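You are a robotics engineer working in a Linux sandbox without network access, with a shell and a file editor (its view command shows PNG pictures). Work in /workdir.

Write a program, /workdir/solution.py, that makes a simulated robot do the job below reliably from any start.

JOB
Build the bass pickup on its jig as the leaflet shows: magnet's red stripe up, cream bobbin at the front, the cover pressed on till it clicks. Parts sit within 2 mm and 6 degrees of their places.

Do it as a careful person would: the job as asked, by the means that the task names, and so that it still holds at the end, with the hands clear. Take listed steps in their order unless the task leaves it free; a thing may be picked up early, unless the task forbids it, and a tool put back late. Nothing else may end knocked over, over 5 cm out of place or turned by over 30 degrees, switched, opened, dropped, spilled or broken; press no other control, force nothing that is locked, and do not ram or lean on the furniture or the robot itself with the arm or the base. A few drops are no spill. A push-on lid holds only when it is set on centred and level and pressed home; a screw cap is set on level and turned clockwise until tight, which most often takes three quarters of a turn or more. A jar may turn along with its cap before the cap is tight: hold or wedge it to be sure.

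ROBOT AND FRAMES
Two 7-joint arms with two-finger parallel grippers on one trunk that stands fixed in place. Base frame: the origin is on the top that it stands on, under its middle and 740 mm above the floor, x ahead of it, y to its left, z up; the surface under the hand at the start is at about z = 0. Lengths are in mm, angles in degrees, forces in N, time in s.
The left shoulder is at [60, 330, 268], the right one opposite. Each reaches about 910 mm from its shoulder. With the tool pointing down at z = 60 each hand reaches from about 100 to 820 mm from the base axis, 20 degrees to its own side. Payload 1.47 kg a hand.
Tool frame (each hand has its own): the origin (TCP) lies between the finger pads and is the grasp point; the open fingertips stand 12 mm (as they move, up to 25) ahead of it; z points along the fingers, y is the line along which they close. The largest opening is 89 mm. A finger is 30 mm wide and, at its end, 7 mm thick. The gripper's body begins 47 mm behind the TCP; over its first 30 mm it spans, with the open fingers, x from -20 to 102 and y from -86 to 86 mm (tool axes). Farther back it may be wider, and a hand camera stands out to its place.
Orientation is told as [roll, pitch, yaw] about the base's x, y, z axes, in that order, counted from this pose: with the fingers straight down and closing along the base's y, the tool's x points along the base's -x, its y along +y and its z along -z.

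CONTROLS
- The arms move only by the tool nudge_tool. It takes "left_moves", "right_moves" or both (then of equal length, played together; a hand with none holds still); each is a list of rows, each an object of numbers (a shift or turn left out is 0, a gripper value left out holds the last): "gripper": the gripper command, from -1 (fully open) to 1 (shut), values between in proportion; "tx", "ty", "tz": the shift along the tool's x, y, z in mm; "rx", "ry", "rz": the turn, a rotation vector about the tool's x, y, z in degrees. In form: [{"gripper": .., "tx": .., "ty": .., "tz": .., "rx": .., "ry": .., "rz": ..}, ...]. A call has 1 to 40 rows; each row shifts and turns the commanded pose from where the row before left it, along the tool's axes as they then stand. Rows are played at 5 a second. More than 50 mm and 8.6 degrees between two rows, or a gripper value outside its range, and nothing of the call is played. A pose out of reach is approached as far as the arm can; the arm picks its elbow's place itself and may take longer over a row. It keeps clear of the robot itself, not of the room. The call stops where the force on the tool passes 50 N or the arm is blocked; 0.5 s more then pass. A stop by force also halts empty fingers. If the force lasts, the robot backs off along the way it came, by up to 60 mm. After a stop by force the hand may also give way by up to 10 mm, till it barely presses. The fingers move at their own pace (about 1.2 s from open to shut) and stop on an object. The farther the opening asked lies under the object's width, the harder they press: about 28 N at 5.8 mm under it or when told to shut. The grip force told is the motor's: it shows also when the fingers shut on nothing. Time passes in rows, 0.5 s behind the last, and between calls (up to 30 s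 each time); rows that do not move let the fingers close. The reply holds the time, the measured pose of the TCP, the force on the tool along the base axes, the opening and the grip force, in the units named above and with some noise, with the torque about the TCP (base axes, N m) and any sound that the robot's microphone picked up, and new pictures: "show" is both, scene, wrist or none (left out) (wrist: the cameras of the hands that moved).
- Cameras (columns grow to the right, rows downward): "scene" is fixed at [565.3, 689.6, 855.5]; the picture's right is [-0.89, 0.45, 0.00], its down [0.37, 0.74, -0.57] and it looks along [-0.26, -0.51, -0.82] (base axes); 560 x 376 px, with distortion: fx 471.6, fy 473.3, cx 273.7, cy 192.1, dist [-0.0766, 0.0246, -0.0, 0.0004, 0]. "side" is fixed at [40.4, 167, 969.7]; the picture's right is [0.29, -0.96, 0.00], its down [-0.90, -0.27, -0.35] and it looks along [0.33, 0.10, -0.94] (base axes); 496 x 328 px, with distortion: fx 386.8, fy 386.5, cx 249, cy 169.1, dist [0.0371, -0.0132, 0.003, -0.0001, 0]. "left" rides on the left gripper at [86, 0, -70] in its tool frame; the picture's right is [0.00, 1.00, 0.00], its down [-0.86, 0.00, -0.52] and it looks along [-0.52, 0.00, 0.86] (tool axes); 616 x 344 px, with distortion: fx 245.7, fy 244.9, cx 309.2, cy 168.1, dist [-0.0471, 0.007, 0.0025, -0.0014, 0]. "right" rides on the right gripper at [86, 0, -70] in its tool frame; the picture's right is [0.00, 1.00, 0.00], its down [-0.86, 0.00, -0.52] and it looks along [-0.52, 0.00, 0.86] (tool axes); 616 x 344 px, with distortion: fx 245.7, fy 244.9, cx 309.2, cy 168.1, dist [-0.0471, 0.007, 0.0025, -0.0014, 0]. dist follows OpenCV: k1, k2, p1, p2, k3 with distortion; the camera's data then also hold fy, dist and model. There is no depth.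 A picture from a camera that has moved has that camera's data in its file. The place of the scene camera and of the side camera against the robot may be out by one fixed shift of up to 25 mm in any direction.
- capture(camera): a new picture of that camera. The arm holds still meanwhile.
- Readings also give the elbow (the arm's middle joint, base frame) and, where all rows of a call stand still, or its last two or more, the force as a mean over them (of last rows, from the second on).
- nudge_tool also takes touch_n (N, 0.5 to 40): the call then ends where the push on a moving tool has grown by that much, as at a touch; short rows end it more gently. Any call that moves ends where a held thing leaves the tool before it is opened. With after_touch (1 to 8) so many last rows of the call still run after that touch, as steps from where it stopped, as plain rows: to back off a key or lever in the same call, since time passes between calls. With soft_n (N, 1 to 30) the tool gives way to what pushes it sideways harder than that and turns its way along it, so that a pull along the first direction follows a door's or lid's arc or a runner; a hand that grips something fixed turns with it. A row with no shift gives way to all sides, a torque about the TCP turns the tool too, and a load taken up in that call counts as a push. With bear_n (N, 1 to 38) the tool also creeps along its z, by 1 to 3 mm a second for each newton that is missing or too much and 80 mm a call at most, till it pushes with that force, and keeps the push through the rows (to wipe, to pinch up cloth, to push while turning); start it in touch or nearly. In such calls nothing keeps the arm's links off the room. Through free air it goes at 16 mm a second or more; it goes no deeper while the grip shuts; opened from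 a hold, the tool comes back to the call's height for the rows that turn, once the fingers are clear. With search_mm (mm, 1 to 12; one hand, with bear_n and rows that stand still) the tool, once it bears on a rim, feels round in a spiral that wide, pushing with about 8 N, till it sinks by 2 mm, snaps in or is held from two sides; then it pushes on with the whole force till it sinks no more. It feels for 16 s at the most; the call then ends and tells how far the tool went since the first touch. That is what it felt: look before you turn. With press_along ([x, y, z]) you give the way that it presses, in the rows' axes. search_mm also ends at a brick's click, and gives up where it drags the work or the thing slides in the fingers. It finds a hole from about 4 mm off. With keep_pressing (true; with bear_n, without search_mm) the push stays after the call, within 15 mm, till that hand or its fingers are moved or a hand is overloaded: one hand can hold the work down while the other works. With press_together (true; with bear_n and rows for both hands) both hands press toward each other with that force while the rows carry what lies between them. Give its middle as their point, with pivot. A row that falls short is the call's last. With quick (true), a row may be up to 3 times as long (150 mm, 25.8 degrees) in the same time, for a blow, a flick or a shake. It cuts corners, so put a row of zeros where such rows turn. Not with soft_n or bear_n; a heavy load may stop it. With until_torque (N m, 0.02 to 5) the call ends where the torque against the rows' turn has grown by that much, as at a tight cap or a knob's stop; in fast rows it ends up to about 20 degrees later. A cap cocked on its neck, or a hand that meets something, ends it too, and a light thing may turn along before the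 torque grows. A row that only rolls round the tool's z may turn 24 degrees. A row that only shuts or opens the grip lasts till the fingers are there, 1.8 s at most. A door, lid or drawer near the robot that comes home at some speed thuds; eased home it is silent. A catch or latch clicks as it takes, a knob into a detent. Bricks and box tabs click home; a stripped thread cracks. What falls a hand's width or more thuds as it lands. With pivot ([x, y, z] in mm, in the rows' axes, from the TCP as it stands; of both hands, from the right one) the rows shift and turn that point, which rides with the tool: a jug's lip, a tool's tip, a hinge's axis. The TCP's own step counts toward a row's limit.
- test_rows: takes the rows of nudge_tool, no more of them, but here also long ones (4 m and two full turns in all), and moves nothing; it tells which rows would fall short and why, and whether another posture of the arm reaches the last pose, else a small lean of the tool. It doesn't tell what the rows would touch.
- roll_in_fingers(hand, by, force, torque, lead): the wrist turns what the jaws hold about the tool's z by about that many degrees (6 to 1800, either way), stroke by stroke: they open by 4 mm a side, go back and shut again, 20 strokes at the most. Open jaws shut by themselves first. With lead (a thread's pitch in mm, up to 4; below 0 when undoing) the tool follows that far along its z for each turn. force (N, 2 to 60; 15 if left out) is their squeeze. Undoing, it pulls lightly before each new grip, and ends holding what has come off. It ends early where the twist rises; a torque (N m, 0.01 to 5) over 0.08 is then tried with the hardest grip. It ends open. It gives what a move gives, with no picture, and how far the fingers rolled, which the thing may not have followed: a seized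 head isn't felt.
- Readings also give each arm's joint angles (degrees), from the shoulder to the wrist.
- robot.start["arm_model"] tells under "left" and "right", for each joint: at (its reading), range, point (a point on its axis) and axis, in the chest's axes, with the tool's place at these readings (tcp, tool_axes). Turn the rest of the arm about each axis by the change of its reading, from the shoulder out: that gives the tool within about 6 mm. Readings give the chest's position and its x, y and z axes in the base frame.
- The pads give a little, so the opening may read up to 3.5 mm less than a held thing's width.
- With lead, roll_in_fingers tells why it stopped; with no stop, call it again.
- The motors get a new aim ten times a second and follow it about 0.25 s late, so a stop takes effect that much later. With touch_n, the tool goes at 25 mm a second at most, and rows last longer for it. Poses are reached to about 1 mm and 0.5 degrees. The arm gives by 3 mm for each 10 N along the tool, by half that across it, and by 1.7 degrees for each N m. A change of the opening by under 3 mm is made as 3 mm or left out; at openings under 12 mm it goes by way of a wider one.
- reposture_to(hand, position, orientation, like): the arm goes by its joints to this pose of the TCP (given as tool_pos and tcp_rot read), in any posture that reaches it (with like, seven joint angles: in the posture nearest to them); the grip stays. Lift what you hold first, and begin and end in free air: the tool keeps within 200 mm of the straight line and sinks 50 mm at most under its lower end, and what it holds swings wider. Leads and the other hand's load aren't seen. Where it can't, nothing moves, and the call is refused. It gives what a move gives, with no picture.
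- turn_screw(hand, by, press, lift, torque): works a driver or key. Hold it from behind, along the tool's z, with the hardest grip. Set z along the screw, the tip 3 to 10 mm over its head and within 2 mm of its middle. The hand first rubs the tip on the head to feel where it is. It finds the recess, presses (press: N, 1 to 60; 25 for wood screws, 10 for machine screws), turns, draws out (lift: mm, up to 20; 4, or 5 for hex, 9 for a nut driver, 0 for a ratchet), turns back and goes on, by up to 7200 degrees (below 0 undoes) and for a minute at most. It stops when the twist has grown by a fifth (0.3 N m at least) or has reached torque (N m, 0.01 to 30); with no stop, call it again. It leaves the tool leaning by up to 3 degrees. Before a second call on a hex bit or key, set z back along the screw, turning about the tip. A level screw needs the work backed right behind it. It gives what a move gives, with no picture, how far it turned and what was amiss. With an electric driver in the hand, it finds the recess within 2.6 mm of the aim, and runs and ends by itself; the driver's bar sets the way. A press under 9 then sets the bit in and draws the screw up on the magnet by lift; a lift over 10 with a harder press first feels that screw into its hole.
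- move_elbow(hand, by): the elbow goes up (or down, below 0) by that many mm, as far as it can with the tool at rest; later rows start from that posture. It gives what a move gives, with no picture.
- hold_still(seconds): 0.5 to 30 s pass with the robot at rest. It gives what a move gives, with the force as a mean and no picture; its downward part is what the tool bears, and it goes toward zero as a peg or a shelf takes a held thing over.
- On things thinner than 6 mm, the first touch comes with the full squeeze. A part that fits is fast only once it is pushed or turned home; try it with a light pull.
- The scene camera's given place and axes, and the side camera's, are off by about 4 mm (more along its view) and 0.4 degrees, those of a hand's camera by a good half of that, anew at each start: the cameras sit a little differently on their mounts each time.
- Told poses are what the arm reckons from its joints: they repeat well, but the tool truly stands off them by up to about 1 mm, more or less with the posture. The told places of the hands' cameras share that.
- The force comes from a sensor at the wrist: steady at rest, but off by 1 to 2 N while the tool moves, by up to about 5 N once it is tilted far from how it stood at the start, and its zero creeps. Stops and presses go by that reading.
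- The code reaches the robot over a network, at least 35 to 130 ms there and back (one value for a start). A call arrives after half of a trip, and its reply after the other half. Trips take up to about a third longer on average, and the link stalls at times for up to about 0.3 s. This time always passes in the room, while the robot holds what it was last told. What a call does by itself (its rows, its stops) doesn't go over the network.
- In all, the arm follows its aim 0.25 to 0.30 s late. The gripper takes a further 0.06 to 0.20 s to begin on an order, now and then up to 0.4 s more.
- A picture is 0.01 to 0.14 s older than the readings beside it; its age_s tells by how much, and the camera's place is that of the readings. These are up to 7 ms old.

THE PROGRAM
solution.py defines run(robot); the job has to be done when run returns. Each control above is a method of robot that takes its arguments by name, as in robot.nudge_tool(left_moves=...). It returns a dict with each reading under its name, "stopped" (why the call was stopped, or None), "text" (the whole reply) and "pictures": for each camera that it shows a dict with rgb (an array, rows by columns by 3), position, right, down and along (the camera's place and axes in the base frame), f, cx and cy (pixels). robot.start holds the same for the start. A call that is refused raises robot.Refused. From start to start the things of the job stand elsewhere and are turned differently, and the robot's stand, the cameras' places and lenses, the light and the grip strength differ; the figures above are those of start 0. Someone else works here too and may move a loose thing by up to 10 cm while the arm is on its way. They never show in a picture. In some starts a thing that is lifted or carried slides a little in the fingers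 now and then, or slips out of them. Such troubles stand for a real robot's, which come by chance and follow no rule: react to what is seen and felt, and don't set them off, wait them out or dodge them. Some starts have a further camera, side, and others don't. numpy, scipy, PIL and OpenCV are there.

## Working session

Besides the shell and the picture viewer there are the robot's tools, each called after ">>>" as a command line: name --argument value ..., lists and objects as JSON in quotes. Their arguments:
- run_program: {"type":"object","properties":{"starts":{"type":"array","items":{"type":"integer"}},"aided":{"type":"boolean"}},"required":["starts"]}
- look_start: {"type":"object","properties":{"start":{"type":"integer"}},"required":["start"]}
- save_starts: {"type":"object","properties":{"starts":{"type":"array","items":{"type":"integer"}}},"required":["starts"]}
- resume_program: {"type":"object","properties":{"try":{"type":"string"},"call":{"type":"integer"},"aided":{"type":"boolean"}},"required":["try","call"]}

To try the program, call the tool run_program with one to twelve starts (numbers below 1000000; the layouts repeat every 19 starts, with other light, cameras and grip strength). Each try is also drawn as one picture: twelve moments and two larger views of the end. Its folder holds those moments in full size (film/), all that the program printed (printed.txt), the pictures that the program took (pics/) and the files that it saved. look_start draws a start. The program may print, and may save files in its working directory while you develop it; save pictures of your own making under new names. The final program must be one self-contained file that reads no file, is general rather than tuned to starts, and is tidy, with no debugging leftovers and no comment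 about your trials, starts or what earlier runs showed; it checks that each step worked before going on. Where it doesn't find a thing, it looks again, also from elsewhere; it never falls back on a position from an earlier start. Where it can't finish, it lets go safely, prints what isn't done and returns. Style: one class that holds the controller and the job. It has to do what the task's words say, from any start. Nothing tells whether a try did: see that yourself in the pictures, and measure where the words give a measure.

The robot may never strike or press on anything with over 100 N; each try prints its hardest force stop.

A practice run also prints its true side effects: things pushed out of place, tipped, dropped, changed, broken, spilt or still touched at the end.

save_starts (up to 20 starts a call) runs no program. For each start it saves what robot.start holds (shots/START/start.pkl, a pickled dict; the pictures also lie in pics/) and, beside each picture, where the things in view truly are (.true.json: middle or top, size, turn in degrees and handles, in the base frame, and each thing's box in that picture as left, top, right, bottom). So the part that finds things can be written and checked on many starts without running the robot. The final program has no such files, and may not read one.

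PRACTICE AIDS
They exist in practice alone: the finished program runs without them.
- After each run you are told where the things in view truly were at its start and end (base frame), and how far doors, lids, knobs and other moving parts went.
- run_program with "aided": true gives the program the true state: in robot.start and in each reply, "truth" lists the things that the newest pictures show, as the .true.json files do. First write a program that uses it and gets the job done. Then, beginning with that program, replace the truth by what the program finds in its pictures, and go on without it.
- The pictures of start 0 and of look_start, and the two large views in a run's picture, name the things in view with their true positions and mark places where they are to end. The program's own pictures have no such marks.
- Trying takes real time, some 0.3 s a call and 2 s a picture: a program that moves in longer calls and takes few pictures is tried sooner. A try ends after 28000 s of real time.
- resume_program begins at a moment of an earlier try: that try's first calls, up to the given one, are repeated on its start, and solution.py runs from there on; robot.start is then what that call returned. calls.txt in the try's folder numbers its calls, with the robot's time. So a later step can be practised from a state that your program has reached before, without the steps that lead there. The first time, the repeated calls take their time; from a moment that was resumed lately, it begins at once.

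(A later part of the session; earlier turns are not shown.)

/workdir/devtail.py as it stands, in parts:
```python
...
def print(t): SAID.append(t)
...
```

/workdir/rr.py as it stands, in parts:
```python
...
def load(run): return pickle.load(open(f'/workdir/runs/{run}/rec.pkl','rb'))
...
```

```bash
cd /workdir && f=runs/019_start25/trace.txt; sed -n '52,80p;278,360p' $f | grep -v "choose()\|elbow#" | cut -c1-185
```

```text
 measure(<magnet [429.4,-271.8,0.0,0.0,0.0,10.0] s=0.61> <[429.4,-271.8,26.9,0.0,0.0,-170.0] c=0.00>) #56 t117 r271
  search([v59 v60]) -> [<magnet [430.9,-271.8,0.0,0.0,0.0,10.0] s=0.74>]
  fit([v59 v60]) -> [[430.6,-271.9,-0.6,0.0,-0.0,6.5] 0.94]
  align() -> [430.7,-272.2,-1.8,-1.0,0.1,6.8]
  fit([v59 v60]) -> [[430.5,-271.9,-1.0,-1.1,-0.2,6.5] 0.97]
 take(<magnet [430.6,-271.9,-0.6,0.0,-0.0,6.5] s=0.61> <[430.6,-271.9,26.3,-0.0,0.0,-173.5] c=0.00>) #61 t130 r296
  play#64 ['touch_n'] [431.6,-272.4,26.4,0.3,-0.1,-173.4] F[-0.1,0.0,0.1] op19.2 gf0  
  play#65 [] [430.9,-272.6,26.3,0.2,0.1,-173.4] F[0.2,0.0,0.2] op12.0 gf28  
 insert([260.3,-260.1,21.6,0.0,0.0,-89.8]) #66 t138 r311
  fit([v68]) -> [[261.1,-260.3,48.2,0.1,0.0,90.2] 0.95]
  play#70 ['touch_n'] [260.5,-259.9,51.2,0.1,0.1,-89.7] F[-0.2,-0.4,0.0] op12.0 gf28 the force on the tool changed by as much as  
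  play#71 ['touch_n'] [260.9,-259.8,51.0,0.1,0.1,-89.8] F[-0.2,-0.3,0.6] op12.0 gf28 the force on the tool changed by as much as  
  play#72 ['bear_n', 'search_mm', 'press_along'] [263.5,-260.6,51.0,0.4,0.5,-88.8] F[0.1,0.0,0.6] op12.0 gf28 it sank and bears again, or is held from two 
  fit([v74]) -> [[261.0,-260.9,48.9,0.1,0.6,90.1] 0.95]
  play#76 ['touch_n'] [260.4,-259.5,50.9,0.4,0.2,-89.7] F[0.2,-0.3,0.5] op12.0 gf28 the force on the tool changed by as much as  
  play#77 ['touch_n'] [260.3,-259.5,50.9,0.4,0.2,-89.7] F[-0.1,-0.2,0.4] op12.0 gf28 the force on the tool changed by as much as  
  play#78 ['bear_n', 'search_mm', 'press_along'] [261.2,-260.9,50.8,0.2,0.4,-89.8] F[-0.1,0.7,0.6] op12.0 gf27 it sank and bears again, or is held from two 
  fit([v80]) -> [[260.6,-260.6,48.9,0.0,0.1,90.0] 0.94]
  play#82 ['touch_n'] [260.2,-259.9,50.9,0.3,-0.1,-89.8] F[-0.1,-0.2,0.4] op12.0 gf27 the force on the tool changed by as much as  
  play#83 ['touch_n'] [260.7,-259.8,50.9,0.3,-0.1,-89.8] F[0.2,-0.1,0.6] op12.0 gf28 the force on the tool changed by as much as  
  play#84 ['bear_n', 'search_mm', 'press_along'] [261.8,-260.7,51.1,0.0,0.2,-88.8] F[-0.3,0.9,0.9] op12.0 gf28 it sank and bears again, or is held from two 
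  !! the magnet did not go in #85 t179 r452
recover() #85 t179 r452
 put_down() #86 t180 r455
 take(<pole [380.7,-147.6,-0.0,-0.0,0.0,0.0] s=0.92> <[380.7,-147.6,39.5,0.0,-0.0,-160.0] c=0.00>) #277 t518 r1444
  play#280 ['touch_n'] [380.6,-147.3,39.9,0.1,0.1,-160.3] F[-0.1,0.2,0.1] op16.8 gf0  
  play#281 [] [380.5,-147.1,39.7,-0.1,0.1,-160.3] F[0.0,0.2,-0.3] op9.2 gf27  
 insert([249.2,-288.4,21.6,0.0,0.0,-89.7]) #282 t525 r1460
  DROP pole at [23.3,-4.7,98.1]: [2.0,15.0,54.0] tilt 0 z[41.0, 66.0]; [-147.0,26.0,5.0] tilt 90 z[-2.0, 11.0]
  !! the part slipped out of the fingers (made to) #286 t529 r1474
recover() #286 t529 r1474
 play#287 [] [255.1,-283.1,98.0,-0.1,0.0,-89.9] F[-0.1,-0.2,-0.1] op23.2 gf0  
fit_pole(3 True) #287 t530 r1475
 is_filled(3) #287 t530 r1475
  play#290 [] [243.8,-288.4,88.5,-0.1,-0.2,-179.3] F[-0.1,0.0,-0.3] op0.0 gf21  
  play#291 ['touch_n'] [244.1,-288.4,83.7,-0.1,-0.2,-179.3] F[0.1,0.3,-0.2] op0.0 gf21  
  play#292 ['touch_n'] [244.1,-288.4,83.7,-0.1,-0.2,-179.3] F[-0.1,0.2,0.0] op0.0 gf21  
 is_filled -> False
 survey([255.2,-283.1]) #293 t542 r1501
  things [v295 v298 v300 v303] lying pole 287,-114 0.94; pole 155,-491 0.88; pole 177,-572 0.86; pole 429,-204 0.70; cover 327,-429 0.45; pole 488,-141 0.33; pole 6,-285 0.33; pole 284,
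 measure_pole(<pole [154.9,-490.8,0.0,0.0,0.0,0.0] s=0.88> <[157.4,-495.2,40.5,0.0,-12.0,120.0] c=1.50>) #304 t560 r1543
  search([v306]) -> [<pole [154.9,-492.8,0.0,0.0,0.0,0.0] s=1.00>]
  fit([v306]) -> [[154.8,-492.5,0.0,0.0,0.0,0.0] 0.71]
 take(<pole [154.8,-492.5,0.0,0.0,0.0,0.0] s=0.88> <[157.4,-496.9,40.5,-0.0,-12.0,120.0] c=1.50>) #306 t569 r1559
  play#309 ['touch_n'] [157.5,-496.9,39.9,0.1,-12.1,120.0] F[0.2,0.0,0.0] op16.4 gf0  
  play#310 [] [157.5,-496.9,39.9,0.1,-12.1,120.0] F[0.3,0.1,0.0] op9.6 gf28  
 insert([249.2,-288.4,21.6,0.0,0.0,-89.7]) #311 t576 r1581
  play#315 ['touch_n'] [249.5,-283.7,80.7,0.3,-12.1,-90.0] F[0.1,-0.2,1.0] op9.6 gf28 the force on the tool changed by as much as  
  play#316 ['touch_n'] [249.9,-283.4,80.7,0.3,-12.1,-90.0] F[-0.3,0.1,1.0] op9.6 gf28 the force on the tool changed by as much as  
  play#317 ['bear_n', 'search_mm', 'press_along'] [248.3,-280.2,73.2,-0.2,-12.1,-90.1] F[-0.6,0.1,0.5] op9.6 gf28 it sank and bears again, or is held from two 
 play#318 [] [248.2,-280.2,73.1,-0.2,-12.1,-90.1] F[-0.2,0.3,-0.1] op16.4 gf0  
 is_filled(3) #319 t598 r1793
  play#321 [] [244.1,-288.1,88.5,0.4,0.1,-179.9] F[0.1,-0.1,0.1] op0.0 gf21  
  play#322 ['touch_n'] [244.6,-287.9,85.1,0.3,0.1,-179.8] F[0.0,0.1,-0.1] op0.0 gf21  
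  play#323 ['touch_n'] [244.6,-287.9,85.1,0.3,0.1,-179.8] F[-0.1,0.7,0.1] op0.0 gf21  
 is_filled -> False
 !! the pole does not stand in its hole #324 t609 r1841
recover() #324 t609 r1841
 play#325 [] [244.8,-288.3,125.0,0.3,0.1,-179.8] F[0.2,-0.2,-0.2] op0.0 gf21  
fit_pole(3 True) #325 t610 r1845
 is_filled(3) #325 t610 r1845
  play#327 [] [244.4,-288.6,88.3,-0.1,0.0,-179.8] F[0.3,0.2,0.3] op0.0 gf21  
  play#328 ['touch_n'] [244.2,-288.5,86.1,-0.1,0.0,-179.8] F[0.2,0.4,0.0] op0.0 gf21  
  play#329 ['touch_n'] [244.2,-288.5,86.1,-0.1,0.0,-179.8] F[-0.1,0.4,-0.1] op0.0 gf21  
 is_filled -> False
 survey([259.9,-259.8]) #330 t618 r1877
  things [v332 v335 v337 v340] lying pole 287,-113 0.95; pole 177,-572 0.86; pole 285,-133 0.37; cover 328,-426 0.34; pole 488,-141 0.33; pole 6,-285 0.33; pole 498,-24 0.32; lying pole
 measure_pole(<pole [176.9,-571.8,0.0,0.0,0.0,0.0] s=0.86> <[176.9,-571.8,39.5,0.0,0.0,120.0] c=0.00>) #340 t636 r1957
  search([v342]) -> [<pole [176.9,-572.8,0.0,0.0,0.0,0.0] s=0.99>]
  fit([v342]) -> [[176.7,-572.6,-0.0,-0.0,-0.0,0.0] 0.58]
 take(<pole [176.7,-572.6,-0.0,-0.0,-0.0,0.0] s=0.86> <[176.7,-572.6,39.5,0.0,0.0,120.0] c=0.00>) #342 t645 r1989
  play#345 ['touch_n'] [176.3,-572.3,40.0,0.0,-0.2,120.2] F[0.3,0.0,-0.2] op16.4 gf0  
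  play#346 [] [176.3,-572.2,40.0,0.0,-0.2,120.2] F[0.2,-0.2,-0.1] op9.2 gf28  
 insert([249.2,-288.4,21.6,0.0,0.0,-89.7]) #347 t652 r2021
  play#351 ['touch_n'] [250.5,-289.3,86.9,-0.2,0.1,-89.6] F[0.0,-0.2,0.2] op9.2 gf28 the force on the tool changed by as much as  
  play#352 ['touch_n'] [250.7,-289.1,86.8,-0.2,0.1,-89.6] F[0.2,0.0,0.4] op9.2 gf27 the force on the tool changed by as much as  
  play#353 ['bear_n', 'search_mm', 'press_along'] [247.8,-294.6,85.1,0.4,0.0,-89.7] F[1.9,-0.4,6.7] op9.2 gf28  
  play#358 ['touch_n'] [250.0,-289.0,85.3,-0.0,-0.2,-89.8] F[0.0,0.2,0.4] op9.2 gf28 the force on the tool changed by as much as  
  play#359 ['touch_n'] [250.5,-289.3,85.3,-0.0,-0.1,-89.8] F[0.0,0.2,0.8] op9.2 gf28 the force on the tool changed by as much as  
  play#360 ['bear_n', 'search_mm', 'press_along'] [256.3,-292.2,78.8,-0.3,-0.2,-89.9] F[-0.1,-0.2,0.7] op9.2 gf28 it sank and bears again, or is held from two 
  play#364 ['touch_n'] [250.3,-289.4,84.6,0.1,-0.1,-89.9] F[0.1,0.3,0.6] op9.2 gf27 the force on the tool changed by as much as  
  play#365 ['touch_n'] [250.1,-288.8,84.6,0.2,0.0,-89.4] F[-0.1,0.2,0.8] op9.2 gf28 the force on the tool changed by as much as  
  play#366 ['bear_n', 'search_mm', 'press_along'] [255.4,-292.6,78.4,0.1,-0.3,-89.5] F[0.2,-0.1,0.6] op9.2 gf28 it sank and bears again, or is held from two 
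  !! the pole did not go in #367 t726 r2469
recover() #367 t726 r2469
 play#368 [] [255.3,-293.1,107.8,0.2,-0.3,-89.5] F[-0.1,0.1,-0.4] op9.2 gf28  
```

```bash
cd /workdir && f=runs/019_start25/trace.txt; sed -n '826,856p' $f | grep -v "choose()\|elbow#" | cut -c1-185; echo; sed -n '520,548p' runs/019_start22/trace.txt | grep -v "choose()\|elbow#" | cut -c1-185; echo; grep -n -B3 "did not get where" runs/019_start{20,26,37}/trace.txt | cut -c6-230 | head -40; grep -n "passed its limit" runs/019_*/trace.txt | cut -c1-200
```

```text
  play#838 ['touch_n'] [278.8,-288.6,71.3,0.0,0.1,179.9] F[-0.1,0.4,0.7] op0.0 gf21 the force on the tool changed by as much as  
 is_filled -> True
fit_part(cover False) #839 t1888 r6544
 measure(<cover [327.9,-424.1,0.0,0.0,0.0,10.0] s=0.38> <[327.9,-424.1,30.1,0.0,0.0,-170.0] c=0.01>) #839 t1888 r6544
  search([v840 v841]) -> [<cover [327.9,-432.1,0.0,0.0,0.0,10.0] s=0.65>]
  fit([v840 v841]) -> [[327.8,-430.8,-0.1,-0.0,-0.0,5.2] 0.99]
  align() -> [328.6,-430.5,-2.0,1.0,-3.1,5.5]
  fit([v840 v841]) -> [[327.8,-430.8,-0.2,0.0,-0.3,5.2] 0.99]
 take(<cover [327.8,-430.8,-0.1,-0.0,-0.0,5.2] s=0.38> <[327.7,-430.8,30.0,0.0,0.0,-174.8] c=0.01>) #841 t1896 r6557
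  play#844 ['touch_n'] [327.4,-430.1,30.1,0.2,0.2,-175.0] F[-0.3,0.5,0.1] op59.6 gf0  
  play#845 [] [327.7,-431.1,30.1,0.3,0.2,-175.0] F[0.1,0.5,0.8] op52.0 gf27  
 insert([260.3,-260.1,21.6,0.0,0.0,-89.8]) #846 t1904 r6578
  fit([v848]) -> [[260.7,-261.3,55.7,0.1,0.1,90.0] 0.96]
  play#850 ['touch_n'] [260.2,-259.7,72.3,0.3,0.1,-90.0] F[-0.5,0.4,0.9] op52.0 gf28 the force on the tool changed by as much as  
  play#851 ['touch_n'] [260.5,-260.0,72.3,0.2,0.1,-89.9] F[-0.8,0.6,1.6] op52.0 gf28 the force on the tool changed by as much as  
  play#852 ['bear_n', 'search_mm', 'press_along'] [259.0,-258.1,58.9,0.8,-0.0,-90.3] F[0.0,0.5,-0.2] op52.0 gf27 it sank and bears again, or is held from two 
  fit([v854]) -> [[260.9,-261.0,55.2,0.1,-0.1,90.0] 0.93]
  play#856 ['touch_n'] [260.2,-260.0,72.7,0.3,0.2,-90.0] F[-0.3,0.4,0.8] op52.0 gf27 the force on the tool changed by as much as  
  play#857 ['touch_n'] [260.5,-259.9,72.7,0.3,0.2,-90.0] F[-0.3,0.5,0.9] op52.0 gf28 the force on the tool changed by as much as  
  play#858 ['bear_n', 'search_mm', 'press_along'] [259.8,-258.8,55.4,0.7,-0.3,-90.5] F[-0.8,1.0,1.6] op52.0 gf27 it sank and bears again, or is held from two 
  fit([v860]) -> [[260.7,-260.5,55.6,0.2,-0.1,90.1] 0.94]
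  play#862 ['touch_n'] [260.3,-259.6,72.0,0.3,0.2,-90.0] F[0.0,0.6,0.2] op52.0 gf28 the force on the tool changed by as much as  
  play#863 ['touch_n'] [260.2,-259.6,72.0,0.3,0.2,-90.0] F[-0.5,0.8,0.5] op52.0 gf27 the force on the tool changed by as much as  
  play#864 ['bear_n', 'search_mm', 'press_along'] [258.9,-257.7,58.3,0.1,-0.9,-90.3] F[-0.1,0.5,0.0] op52.0 gf28 it sank and bears again, or is held from two 
  !! the cover did not go in #865 t1944 r6849
recover() #865 t1944 r6849
 play#866 [] [258.8,-257.6,98.6,0.2,-1.0,-90.3] F[-0.2,0.7,-0.3] op52.0 gf27  

  things [v477 v478 v479 v480] pole 108,65 0.57; cover 355,114 0.49; pole 483,40 0.42; lying pole 18,211 0.38; pole 149,321 0.36; pole 576,123 0.34; pole 522,75 0.34; lying pole 706,210
 measure(<cover [354.6,113.6,0.0,0.0,0.0,40.0] s=0.49> <[336.2,98.2,30.1,0.0,0.0,-140.0] c=8.23>) #480 t1039 r3140
  search([v481 v482]) -> [<cover [354.6,113.6,0.0,0.0,0.0,40.0] s=0.64>]
  fit([v481 v482]) -> [[354.8,112.9,0.4,0.0,-0.0,39.4] 0.40]
  align() -> [354.3,115.3,1.9,6.3,-1.3,38.6]
  fit([v481 v482]) -> [[353.2,115.8,3.9,9.6,-0.3,38.8] 1.00]
 take(<cover [353.2,115.8,3.9,9.6,-0.3,38.8] s=0.49> <[356.8,111.0,39.5,-9.6,0.3,-141.2] c=3.64>) #482 t1048 r3159
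  play#485 ['touch_n'] [356.3,110.9,39.3,-9.5,0.5,-141.1] F[-0.3,0.1,1.4] op58.9 gf0  
  play#486 [] [356.4,110.9,39.4,-9.5,0.5,-141.2] F[-0.3,0.0,1.5] op52.0 gf27  
 insert([354.4,198.0,21.6,0.0,0.0,-135.4]) #487 t1056 r3179
  fit([v488]) -> [[354.2,197.0,57.8,0.3,-0.1,44.4] 0.95]
  play#490 ['touch_n'] [353.3,197.9,76.5,-0.1,0.4,-135.2] F[-0.6,0.0,1.4] op52.0 gf27 the force on the tool changed by as much as  
  play#491 ['touch_n'] [354.1,197.6,76.5,-0.1,0.4,-135.2] F[-0.7,0.0,2.2] op52.0 gf28 the force on the tool changed by as much as  
  play#492 ['bear_n', 'search_mm', 'press_along'] [351.3,198.2,63.1,0.5,0.5,-135.4] F[0.1,-0.2,1.7] op52.0 gf28 it sank and bears again, or is held from two 
  fit([v494]) -> [[354.1,198.0,57.8,-0.1,-0.0,44.6] 0.96]
  play#496 ['touch_n'] [353.8,197.8,76.3,0.1,0.3,-135.4] F[-0.8,-0.3,2.2] op52.0 gf27 the force on the tool changed by as much as  
  play#497 ['touch_n'] [353.8,197.8,76.2,0.0,0.3,-135.4] F[-0.7,-0.2,2.8] op52.0 gf27 the force on the tool changed by as much as  
  play#498 ['bear_n', 'search_mm', 'press_along'] [353.4,199.9,63.2,0.8,-0.1,-135.2] F[-0.4,-0.1,1.7] op52.0 gf28 it sank and bears again, or is held from two 
  fit([v500]) -> [[354.4,197.5,57.4,-0.1,0.1,44.7] 0.96]
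  play#502 ['touch_n'] [354.3,197.7,76.2,0.0,0.4,-135.2] F[-0.4,0.1,1.3] op52.0 gf28 the force on the tool changed by as much as  
  play#503 ['touch_n'] [354.1,197.8,76.1,-0.1,0.4,-135.4] F[-0.6,-0.3,2.0] op52.0 gf27 the force on the tool changed by as much as  
  play#504 ['bear_n', 'search_mm', 'press_along'] [352.8,199.4,62.3,1.2,1.3,-135.3] F[-0.2,-0.4,2.5] op52.0 gf27 it sank and bears again, or is held from two 
  !! the cover did not go in #505 t1095 r3441
recover() #505 t1095 r3441
 play#506 [] [353.3,199.0,104.3,1.2,1.3,-135.3] F[-0.1,-0.5,0.4] op52.0 gf27  

019_start20/trace.txt-1023-   elbow#839 left [-175.3, 400.0, 436.9] -> [-175.3, 400.0, 436.9] J[-175, 58, 109, 159, -60, 67, 0] None
019_start20/trace.txt-1024-   choose() -> <[194.7,584.1,92.1,0.0,0.0,17.1] c=1.12>
019_start20/trace.txt-1025-   elbow#841 left [-174.9, 399.0, 437.1] -> [-174.9, 399.0, 437.1] J[-175, 58, 109, 159, -61, 67, 90] None
019_start20/trace.txt:1026:   !! the left hand did not get where it was sent #842 t2049 r5291

019_start20/trace.txt-1040-  elbow#853 left [-200.2, 428.0, 374.9] -> [-188.1, 398.0, 417.1] J[-175, 65, 122, 153, -52, 81, -1] None
019_start20/trace.txt-1041-  choose() -> <[194.7,584.1,162.1,0.0,0.0,17.1] c=1.12>
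019_start20/trace.txt-1042-  elbow#855 left [-200.0, 426.0, 377.0] -> [-187.7, 395.9, 419.1] J[-175, 64, 122, 153, -51, 80, 89] None
019_start20/trace.txt:1043:  !! the left hand did not get where it was sent #856 t2082 r5357

019_start20/trace.txt-1290-Setback: no pole stands there
019_start20/trace.txt-1291-Setback: no pole stands there
019_start20/trace.txt-1292-Setback: no pole stands there
019_start20/trace.txt:1293:Setback: the left hand did not get where it was sent
019_start20/trace.txt:1294:Setback: the left hand did not get where it was sent

019_start26/trace.txt-720- choose() -> <[119.8,254.0,39.8,0.0,-32.0,120.0] c=4.00>
019_start26/trace.txt-721- measure_pole(<pole [113.3,265.3,0.0,0.0,0.0,0.0] s=0.44> <[119.8,254.0,39.8,0.0,-32.0,120.0] c=4.00>) #732 t1578 r4160
019_start26/trace.txt-722-  play#733 [] [139.1,245.2,93.6,-0.8,-32.0,120.2] F[-0.2,0.2,0.2] op32.0 gf0 the arm was blocked (arm near the robot's bo 
019_start26/trace.txt:723:  !! the left hand did not get where it was sent #733 t1584 r4169

019_start26/trace.txt-1001-Setback: no pole stands there
019_start26/trace.txt-1002-Setback: no pole stands there
019_start26/trace.txt-1003-Setback: neither hand reaches the lying pole
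019_start26/trace.txt:1004:Setback: the left hand did not get where it was sent

019_start37/trace.txt-264- is_seated(magnet) #198 t485 r1113
019_start37/trace.txt-265-  choose() -> <[309.6,10.3,112.1,0.0,0.0,98.7] c=1.12>
019_start37/trace.txt-266-  elbow#199 right [355.8, -347.0, 242.1] -> [357.0, -349.9, 267.0] J[166, -91, -84, 128, -122, 100, 175] None
019_start37/trace.txt:267:  !! the right hand did not get where it was sent #200 t487 r1118

019_start37/trace.txt-271- is_seated(magnet) #201 t488 r1119
019_start37/trace.txt-272-  choose() -> <[309.6,10.3,112.1,0.0,0.0,98.7] c=1.12>
019_start37/trace.txt-273-  elbow#202 right [336.9, -330.1, 159.9] -> [336.9, -330.1, 159.9] J[170, -116, -66, 130, -116, 126, 175] None
019_start37/trace.txt:274:  !! the right hand did not get where it was sent #203 t489 r1124

019_start37/trace.txt-278- is_seated(magnet) #204 t490 r1126
019_start37/trace.txt-279-  choose() -> <[309.6,10.3,112.1,0.0,0.0,98.7] c=1.12>
019_start37/trace.txt-280-  elbow#205 right [336.9, -330.1, 159.9] -> [336.9, -330.1, 159.9] J[170, -116, -66, 129, -115, 126, 175] None
019_start37/trace.txt:281:  !! the right hand did not get where it was sent #206 t492 r1131
runs/019_start25/trace.txt:228:  play#228 ['bear_n', 'search_mm', 'press_along'] [249.7,-224.9,67.8,-0.8,-11.8,-89.5] F[-1.1,0.5,1.3] op9.2 gf28 the force on the tool passed its limit at 50 
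runs/019_start36/trace.txt:66:  play#58 ['bear_n', 'search_mm', 'press_along'] [329.5,173.5,50.2,-0.2,-0.1,-134.8] F[0.7,0.0,0.5] op11.9 gf28 the force on the tool passed its limit at 50 
```

```bash
cd /workdir && cat > jd.py <<'EOF'
import sys,glob,pickle,numpy as np
from rr import load
def hist(run):
    L=load(run); out=[]
    for i,(k,a,r) in enumerate(L):
        if isinstance(r,dict) and 'left_joint angles' in r: out.append((i,k,r))
    return out
if __name__=='__main__':
  for run in sys.argv[1:]:
    H=hist(run)
    for h,sh in (('left',(60,330)),('right',(60,-330))):
        J=np.array([r[h+'_joint angles'] for _,_,r in H]); P=np.array([r[h+'_tool_pos'] for _,_,r in H]); E=np.array([r[h+'_elbow'] for _,_,r in H])
        if np.ptp(P[15:,0])<5: continue
        az=np.degrees(np.arctan2(P[:,1]-sh[1],P[:,0]-sh[0]))
        d=(J[:,0]-az+180)%360-180
        print(run,h,'J1',J[:,0].min().round(),J[:,0].max().round(),'J1-az',d.min().round(),d.max().round(),'J3',J[:,2].min().round(),J[:,2].max().round(),'J5',J[:,4].min().round(),J[:,4].max().round(),'elbow z min',E[:,2].min().round())
EOF
python jd.py $(cd runs; ls -d 018_* 019_*) ; python - <<'EOF'
from jd import *
H=hist('019_start37')
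for i,k,r in H:
    if i>120 and (i%3==0 or k!='nudge_tool'): print(i,k[:6],np.round(r['right_tool_pos']).astype(int).tolist(),np.round(r['right_tcp_rot']).astype(int).tolist(),np.round(r['right_joint angles']).astype(int).tolist(),np.round(r['right_elbow']).astype(int).tolist())
print([ (j['range']) for j in H[0][2]['arm_model']['right']['joints']] if 'joints' in H[0][2]['arm_model']['right'] else H[0][2]['arm_model']['right'])
EOF
```

```text
018_start0 left J1 -57.0 88.0 J1-az -73.0 143.0 J3 -71.0 54.0 J5 -44.0 92.0 elbow z min 421.0
018_start1 left J1 -46.0 91.0 J1-az -70.0 117.0 J3 -67.0 52.0 J5 -46.0 34.0 elbow z min 463.0
018_start10 left J1 -71.0 92.0 J1-az -93.0 131.0 J3 -68.0 56.0 J5 -45.0 36.0 elbow z min 486.0
018_start11 left J1 -48.0 109.0 J1-az -173.0 162.0 J3 -53.0 46.0 J5 -43.0 26.0 elbow z min 440.0
018_start12 left J1 -68.0 84.0 J1-az -81.0 165.0 J3 -60.0 64.0 J5 -35.0 44.0 elbow z min 474.0
018_start18 right J1 -21.0 79.0 J1-az -75.0 33.0 J3 -19.0 65.0 J5 -36.0 45.0 elbow z min 406.0
018_start2 left J1 -59.0 111.0 J1-az -173.0 159.0 J3 -62.0 57.0 J5 -44.0 40.0 elbow z min 486.0
018_start3 left J1 -37.0 85.0 J1-az -49.0 153.0 J3 -63.0 47.0 J5 -42.0 29.0 elbow z min 439.0
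018_start4 left J1 -52.0 94.0 J1-az -75.0 143.0 J3 -70.0 37.0 J5 -46.0 56.0 elbow z min 485.0
018_start5 left J1 -80.0 86.0 J1-az -97.0 157.0 J3 -64.0 57.0 J5 -46.0 95.0 elbow z min 424.0
018_start7 left J1 -45.0 82.0 J1-az -76.0 130.0 J3 -59.0 43.0 J5 -34.0 26.0 elbow z min 510.0
018_start9 left J1 -62.0 87.0 J1-az -95.0 142.0 J3 -64.0 55.0 J5 -46.0 37.0 elbow z min 471.0
019_start19 left J1 -62.0 87.0 J1-az -93.0 170.0 J3 -63.0 62.0 J5 -42.0 100.0 elbow z min 429.0
019_start20 left J1 -176.0 90.0 J1-az -179.0 180.0 J3 -66.0 173.0 J5 -87.0 103.0 elbow z min 343.0
019_start20 right J1 6.0 72.0 J1-az -27.0 35.0 J3 -22.0 34.0 J5 -23.0 9.0 elbow z min 471.0
019_start22 left J1 -42.0 89.0 J1-az -47.0 171.0 J3 -65.0 41.0 J5 -43.0 104.0 elbow z min 426.0
019_start23 left J1 -65.0 81.0 J1-az -86.0 141.0 J3 -35.0 62.0 J5 -32.0 43.0 elbow z min 424.0
019_start25 right J1 -63.0 68.0 J1-az -64.0 50.0 J3 -63.0 59.0 J5 -62.0 74.0 elbow z min 335.0
019_start26 left J1 -88.0 88.0 J1-az -146.0 146.0 J3 -141.0 58.0 J5 -51.0 97.0 elbow z min 376.0
019_start26 right J1 -12.0 88.0 J1-az -71.0 28.0 J3 -30.0 74.0 J5 -37.0 20.0 elbow z min 464.0
019_start27 right J1 -25.0 133.0 J1-az -83.0 100.0 J3 -127.0 77.0 J5 -68.0 52.0 elbow z min 372.0
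019_start28 left J1 -66.0 176.0 J1-az -177.0 180.0 J3 -172.0 58.0 J5 -41.0 61.0 elbow z min 332.0
019_start32 left J1 -67.0 86.0 J1-az -88.0 146.0 J3 -70.0 53.0 J5 -39.0 131.0 elbow z min 404.0
019_start34 left J1 -117.0 56.0 J1-az -83.0 123.0 J3 -30.0 151.0 J5 -84.0 72.0 elbow z min 348.0
019_start36 left J1 -106.0 130.0 J1-az -175.0 155.0 J3 -136.0 66.0 J5 -51.0 59.0 elbow z min 352.0
019_start37 right J1 -36.0 176.0 J1-az -90.0 141.0 J3 -129.0 80.0 J5 -132.0 47.0 elbow z min 159.0
126 nudge_ [409, 105, 162] [0, 0, -174] [78, 23, -31, 102, 14, 59, 36] [118, -183, 520]
129 nudge_ [311, 11, 162] [0, 0, 99] [108, -7, -53, 133, -7, 51, 141] [101, -321, 563]
132 nudge_ [310, 11, 162] [0, 0, 9] [144, -42, -80, 130, -46, 67, -100] [243, -401, 492]
133 move_e [310, 11, 161] [0, 0, 9] [130, -15, -74, 133, -18, 53, -121] [139, -346, 555]
135 move_e [541, 10, 162] [0, 0, -10] [175, -38, -127, 92, -32, 67, -116] [267, -307, 481]
137 move_e [540, 11, 162] [0, 0, -100] [175, -37, -128, 92, -32, 67, -26] [266, -306, 482]
138 nudge_ [540, 10, 161] [0, 0, 170] [170, -42, -119, 91, -39, 70, 68] [280, -322, 468]
139 move_e [540, 10, 162] [0, 0, 170] [175, -37, -127, 92, -32, 67, 64] [266, -306, 482]
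144 move_e [407, 105, 97] [0, 0, -160] [176, -53, -108, 102, -55, 68, 65] [308, -299, 430]
147 move_e [405, 111, 82] [0, 0, -70] [175, -61, -104, 101, -62, 72, -22] [325, -300, 400]
150 nudge_ [386, 96, 25] [0, 32, -161] [174, -53, -112, 126, -106, 57, 108] [310, -309, 428]
152 move_e [387, 96, 94] [-1, 32, -161] [175, -31, -116, 128, -87, 42, 102] [234, -298, 508]
153 nudge_ [310, 10, 113] [0, 0, 99] [148, -25, -92, 135, -34, 50, 160] [194, -352, 533]
154 move_e [310, 10, 113] [0, 0, 99] [152, -8, -98, 136, -11, 43, 143] [125, -306, 557]
156 move_e [310, 10, 112] [0, 0, -171] [157, -5, -103, 136, -7, 43, 50] [114, -297, 559]
160 move_e [311, 10, 112] [0, 0, 9] [153, -8, -99, 136, -11, 43, -127] [126, -306, 557]
163 move_e [406, 103, 162] [0, 0, 7] [175, -43, -108, 100, -44, 71, -107] [275, -297, 471]
166 move_e [405, 102, 162] [0, 0, -83] [176, -43, -108, 100, -43, 70, -18] [274, -296, 472]
169 move_e [405, 102, 162] [0, 0, -174] [175, -42, -108, 100, -43, 70, 72] [273, -297, 473]
171 move_e [405, 103, 162] [0, 0, 97] [176, -42, -108, 100, -43, 70, 162] [273, -297, 473]
173 move_e [310, 10, 162] [0, 0, 99] [128, -14, -72, 133, -17, 53, 148] [133, -343, 556]
174 nudge_ [310, 10, 163] [0, 0, -171] [140, -32, -80, 131, -37, 61, 73] [208, -386, 520]
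175 move_e [310, 10, 163] [0, 0, -171] [128, -14, -72, 132, -17, 53, 58] [134, -343, 556]
177 move_e [310, 10, 163] [0, 0, -81] [113, -8, -58, 133, -9, 52, -38] [107, -325, 562]
180 move_e [540, 11, 163] [0, 0, -10] [172, -40, -123, 91, -35, 68, -114] [273, -315, 475]
182 move_e [540, 10, 162] [0, 0, -100] [172, -41, -121, 91, -37, 70, -23] [277, -317, 472]
183 nudge_ [540, 10, 163] [0, 0, 170] [171, -42, -120, 91, -38, 70, 68] [279, -320, 470]
184 move_e [540, 11, 163] [0, 0, 170] [172, -40, -123, 91, -35, 69, 66] [273, -314, 475]
189 move_e [407, 104, 98] [0, 0, -160] [176, -53, -108, 102, -55, 68, 65] [307, -299, 431]
193 move_e [406, 103, 82] [0, 0, 110] [175, -56, -108, 103, -58, 68, 156] [315, -301, 420]
195 nudge_ [395, 101, 40] [-34, 5, 113] [166, -98, -90, 128, -130, 98, 175] [354, -352, 229]
198 nudge_ [395, 101, 95] [-34, 5, 113] [166, -96, -82, 129, -125, 104, 173] [356, -347, 242]
199 move_e [395, 101, 95] [-34, 5, 113] [166, -91, -84, 128, -122, 100, 175] [357, -350, 267]
201 nudge_ [349, 51, 104] [-15, 2, 106] [170, -116, -66, 130, -116, 126, 175] [337, -330, 160]
202 move_e [349, 51, 104] [-15, 2, 106] [170, -116, -66, 130, -116, 126, 175] [337, -330, 160]
204 nudge_ [350, 50, 104] [-14, 2, 106] [170, -116, -66, 129, -115, 126, 175] [337, -330, 160]
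205 move_e [350, 50, 104] [-14, 2, 106] [170, -116, -66, 129, -115, 126, 175] [337, -330, 160]
207 nudge_ [348, 48, 104] [-14, 2, 106] [170, -116, -66, 129, -114, 127, 175] [337, -330, 160]
{'at': [29.85, -4.75, -0.36, 119.52, -0.02, 65.23, -150.48], 'range': [[-175.0, 175.0], [-116.0, 118.0], [-175.0, 175.0], [-3.0, 181.0], [-175.0, 175.0], [-95.0, 178.0], [-175.0, 175.0]], 'point': [[60.0, -330.0, 0.0], [60.0, -330.0, 0.0], [39.0, -342.1, 292.0], [84.5, -316.3, 296.4], [383.4, -147.2, 223.2], [383.4, -147.2, 223.2], [449.6, -109.8, 126.2]], 'axis': [[0.0, 0.0, 1.0], [-0.4978, 0.8673, 0.0], [-0.0718, -0.0412, 0.9966], [-0.4923, 0.8704, 0.0005], [0.7902, 0.4472, -0.4191], [-0.4925, 0.8703, 0.0002], [-0.0002, 0.0001, -1.0]], 'slides': [False, False, False, False, False, False, False], 'tcp': [449.5, -109.7, -23.6], 'tool_axes': [[-1.0, 0.0004, 0.0002], [0.0004, 1.0, 0.0001], [-0.0002, 0.0001, -1.0]]}
```

```bash
cd /workdir && ls && cat build.sh && wc -l main.py
```

```text
build.sh
chaos.py
col.py
core.py
devtail.py
dims.py
e1.py
e2.py
e3.py
e4.py
ed.py
exp_tail.py
jd.py
lay.py
lg.py
lib0.py
m1.py
main.py
main_017.py
meas.py
mont.py
off.py
pics
rr.py
runs
seek.py
shots
sm.py
solution.py
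start0
t1.py
view
#!/bin/bash
# ./build.sh          -> main + dev tail ; ./build.sh x.py -> plus an experiment ; ./build.sh final -> main only
cd /workdir
if [ "$1" = final ]; then cp main.py solution.py; else cat main.py devtail.py $1 > solution.py; fi
python -c "import solution"
1255 main.py
```

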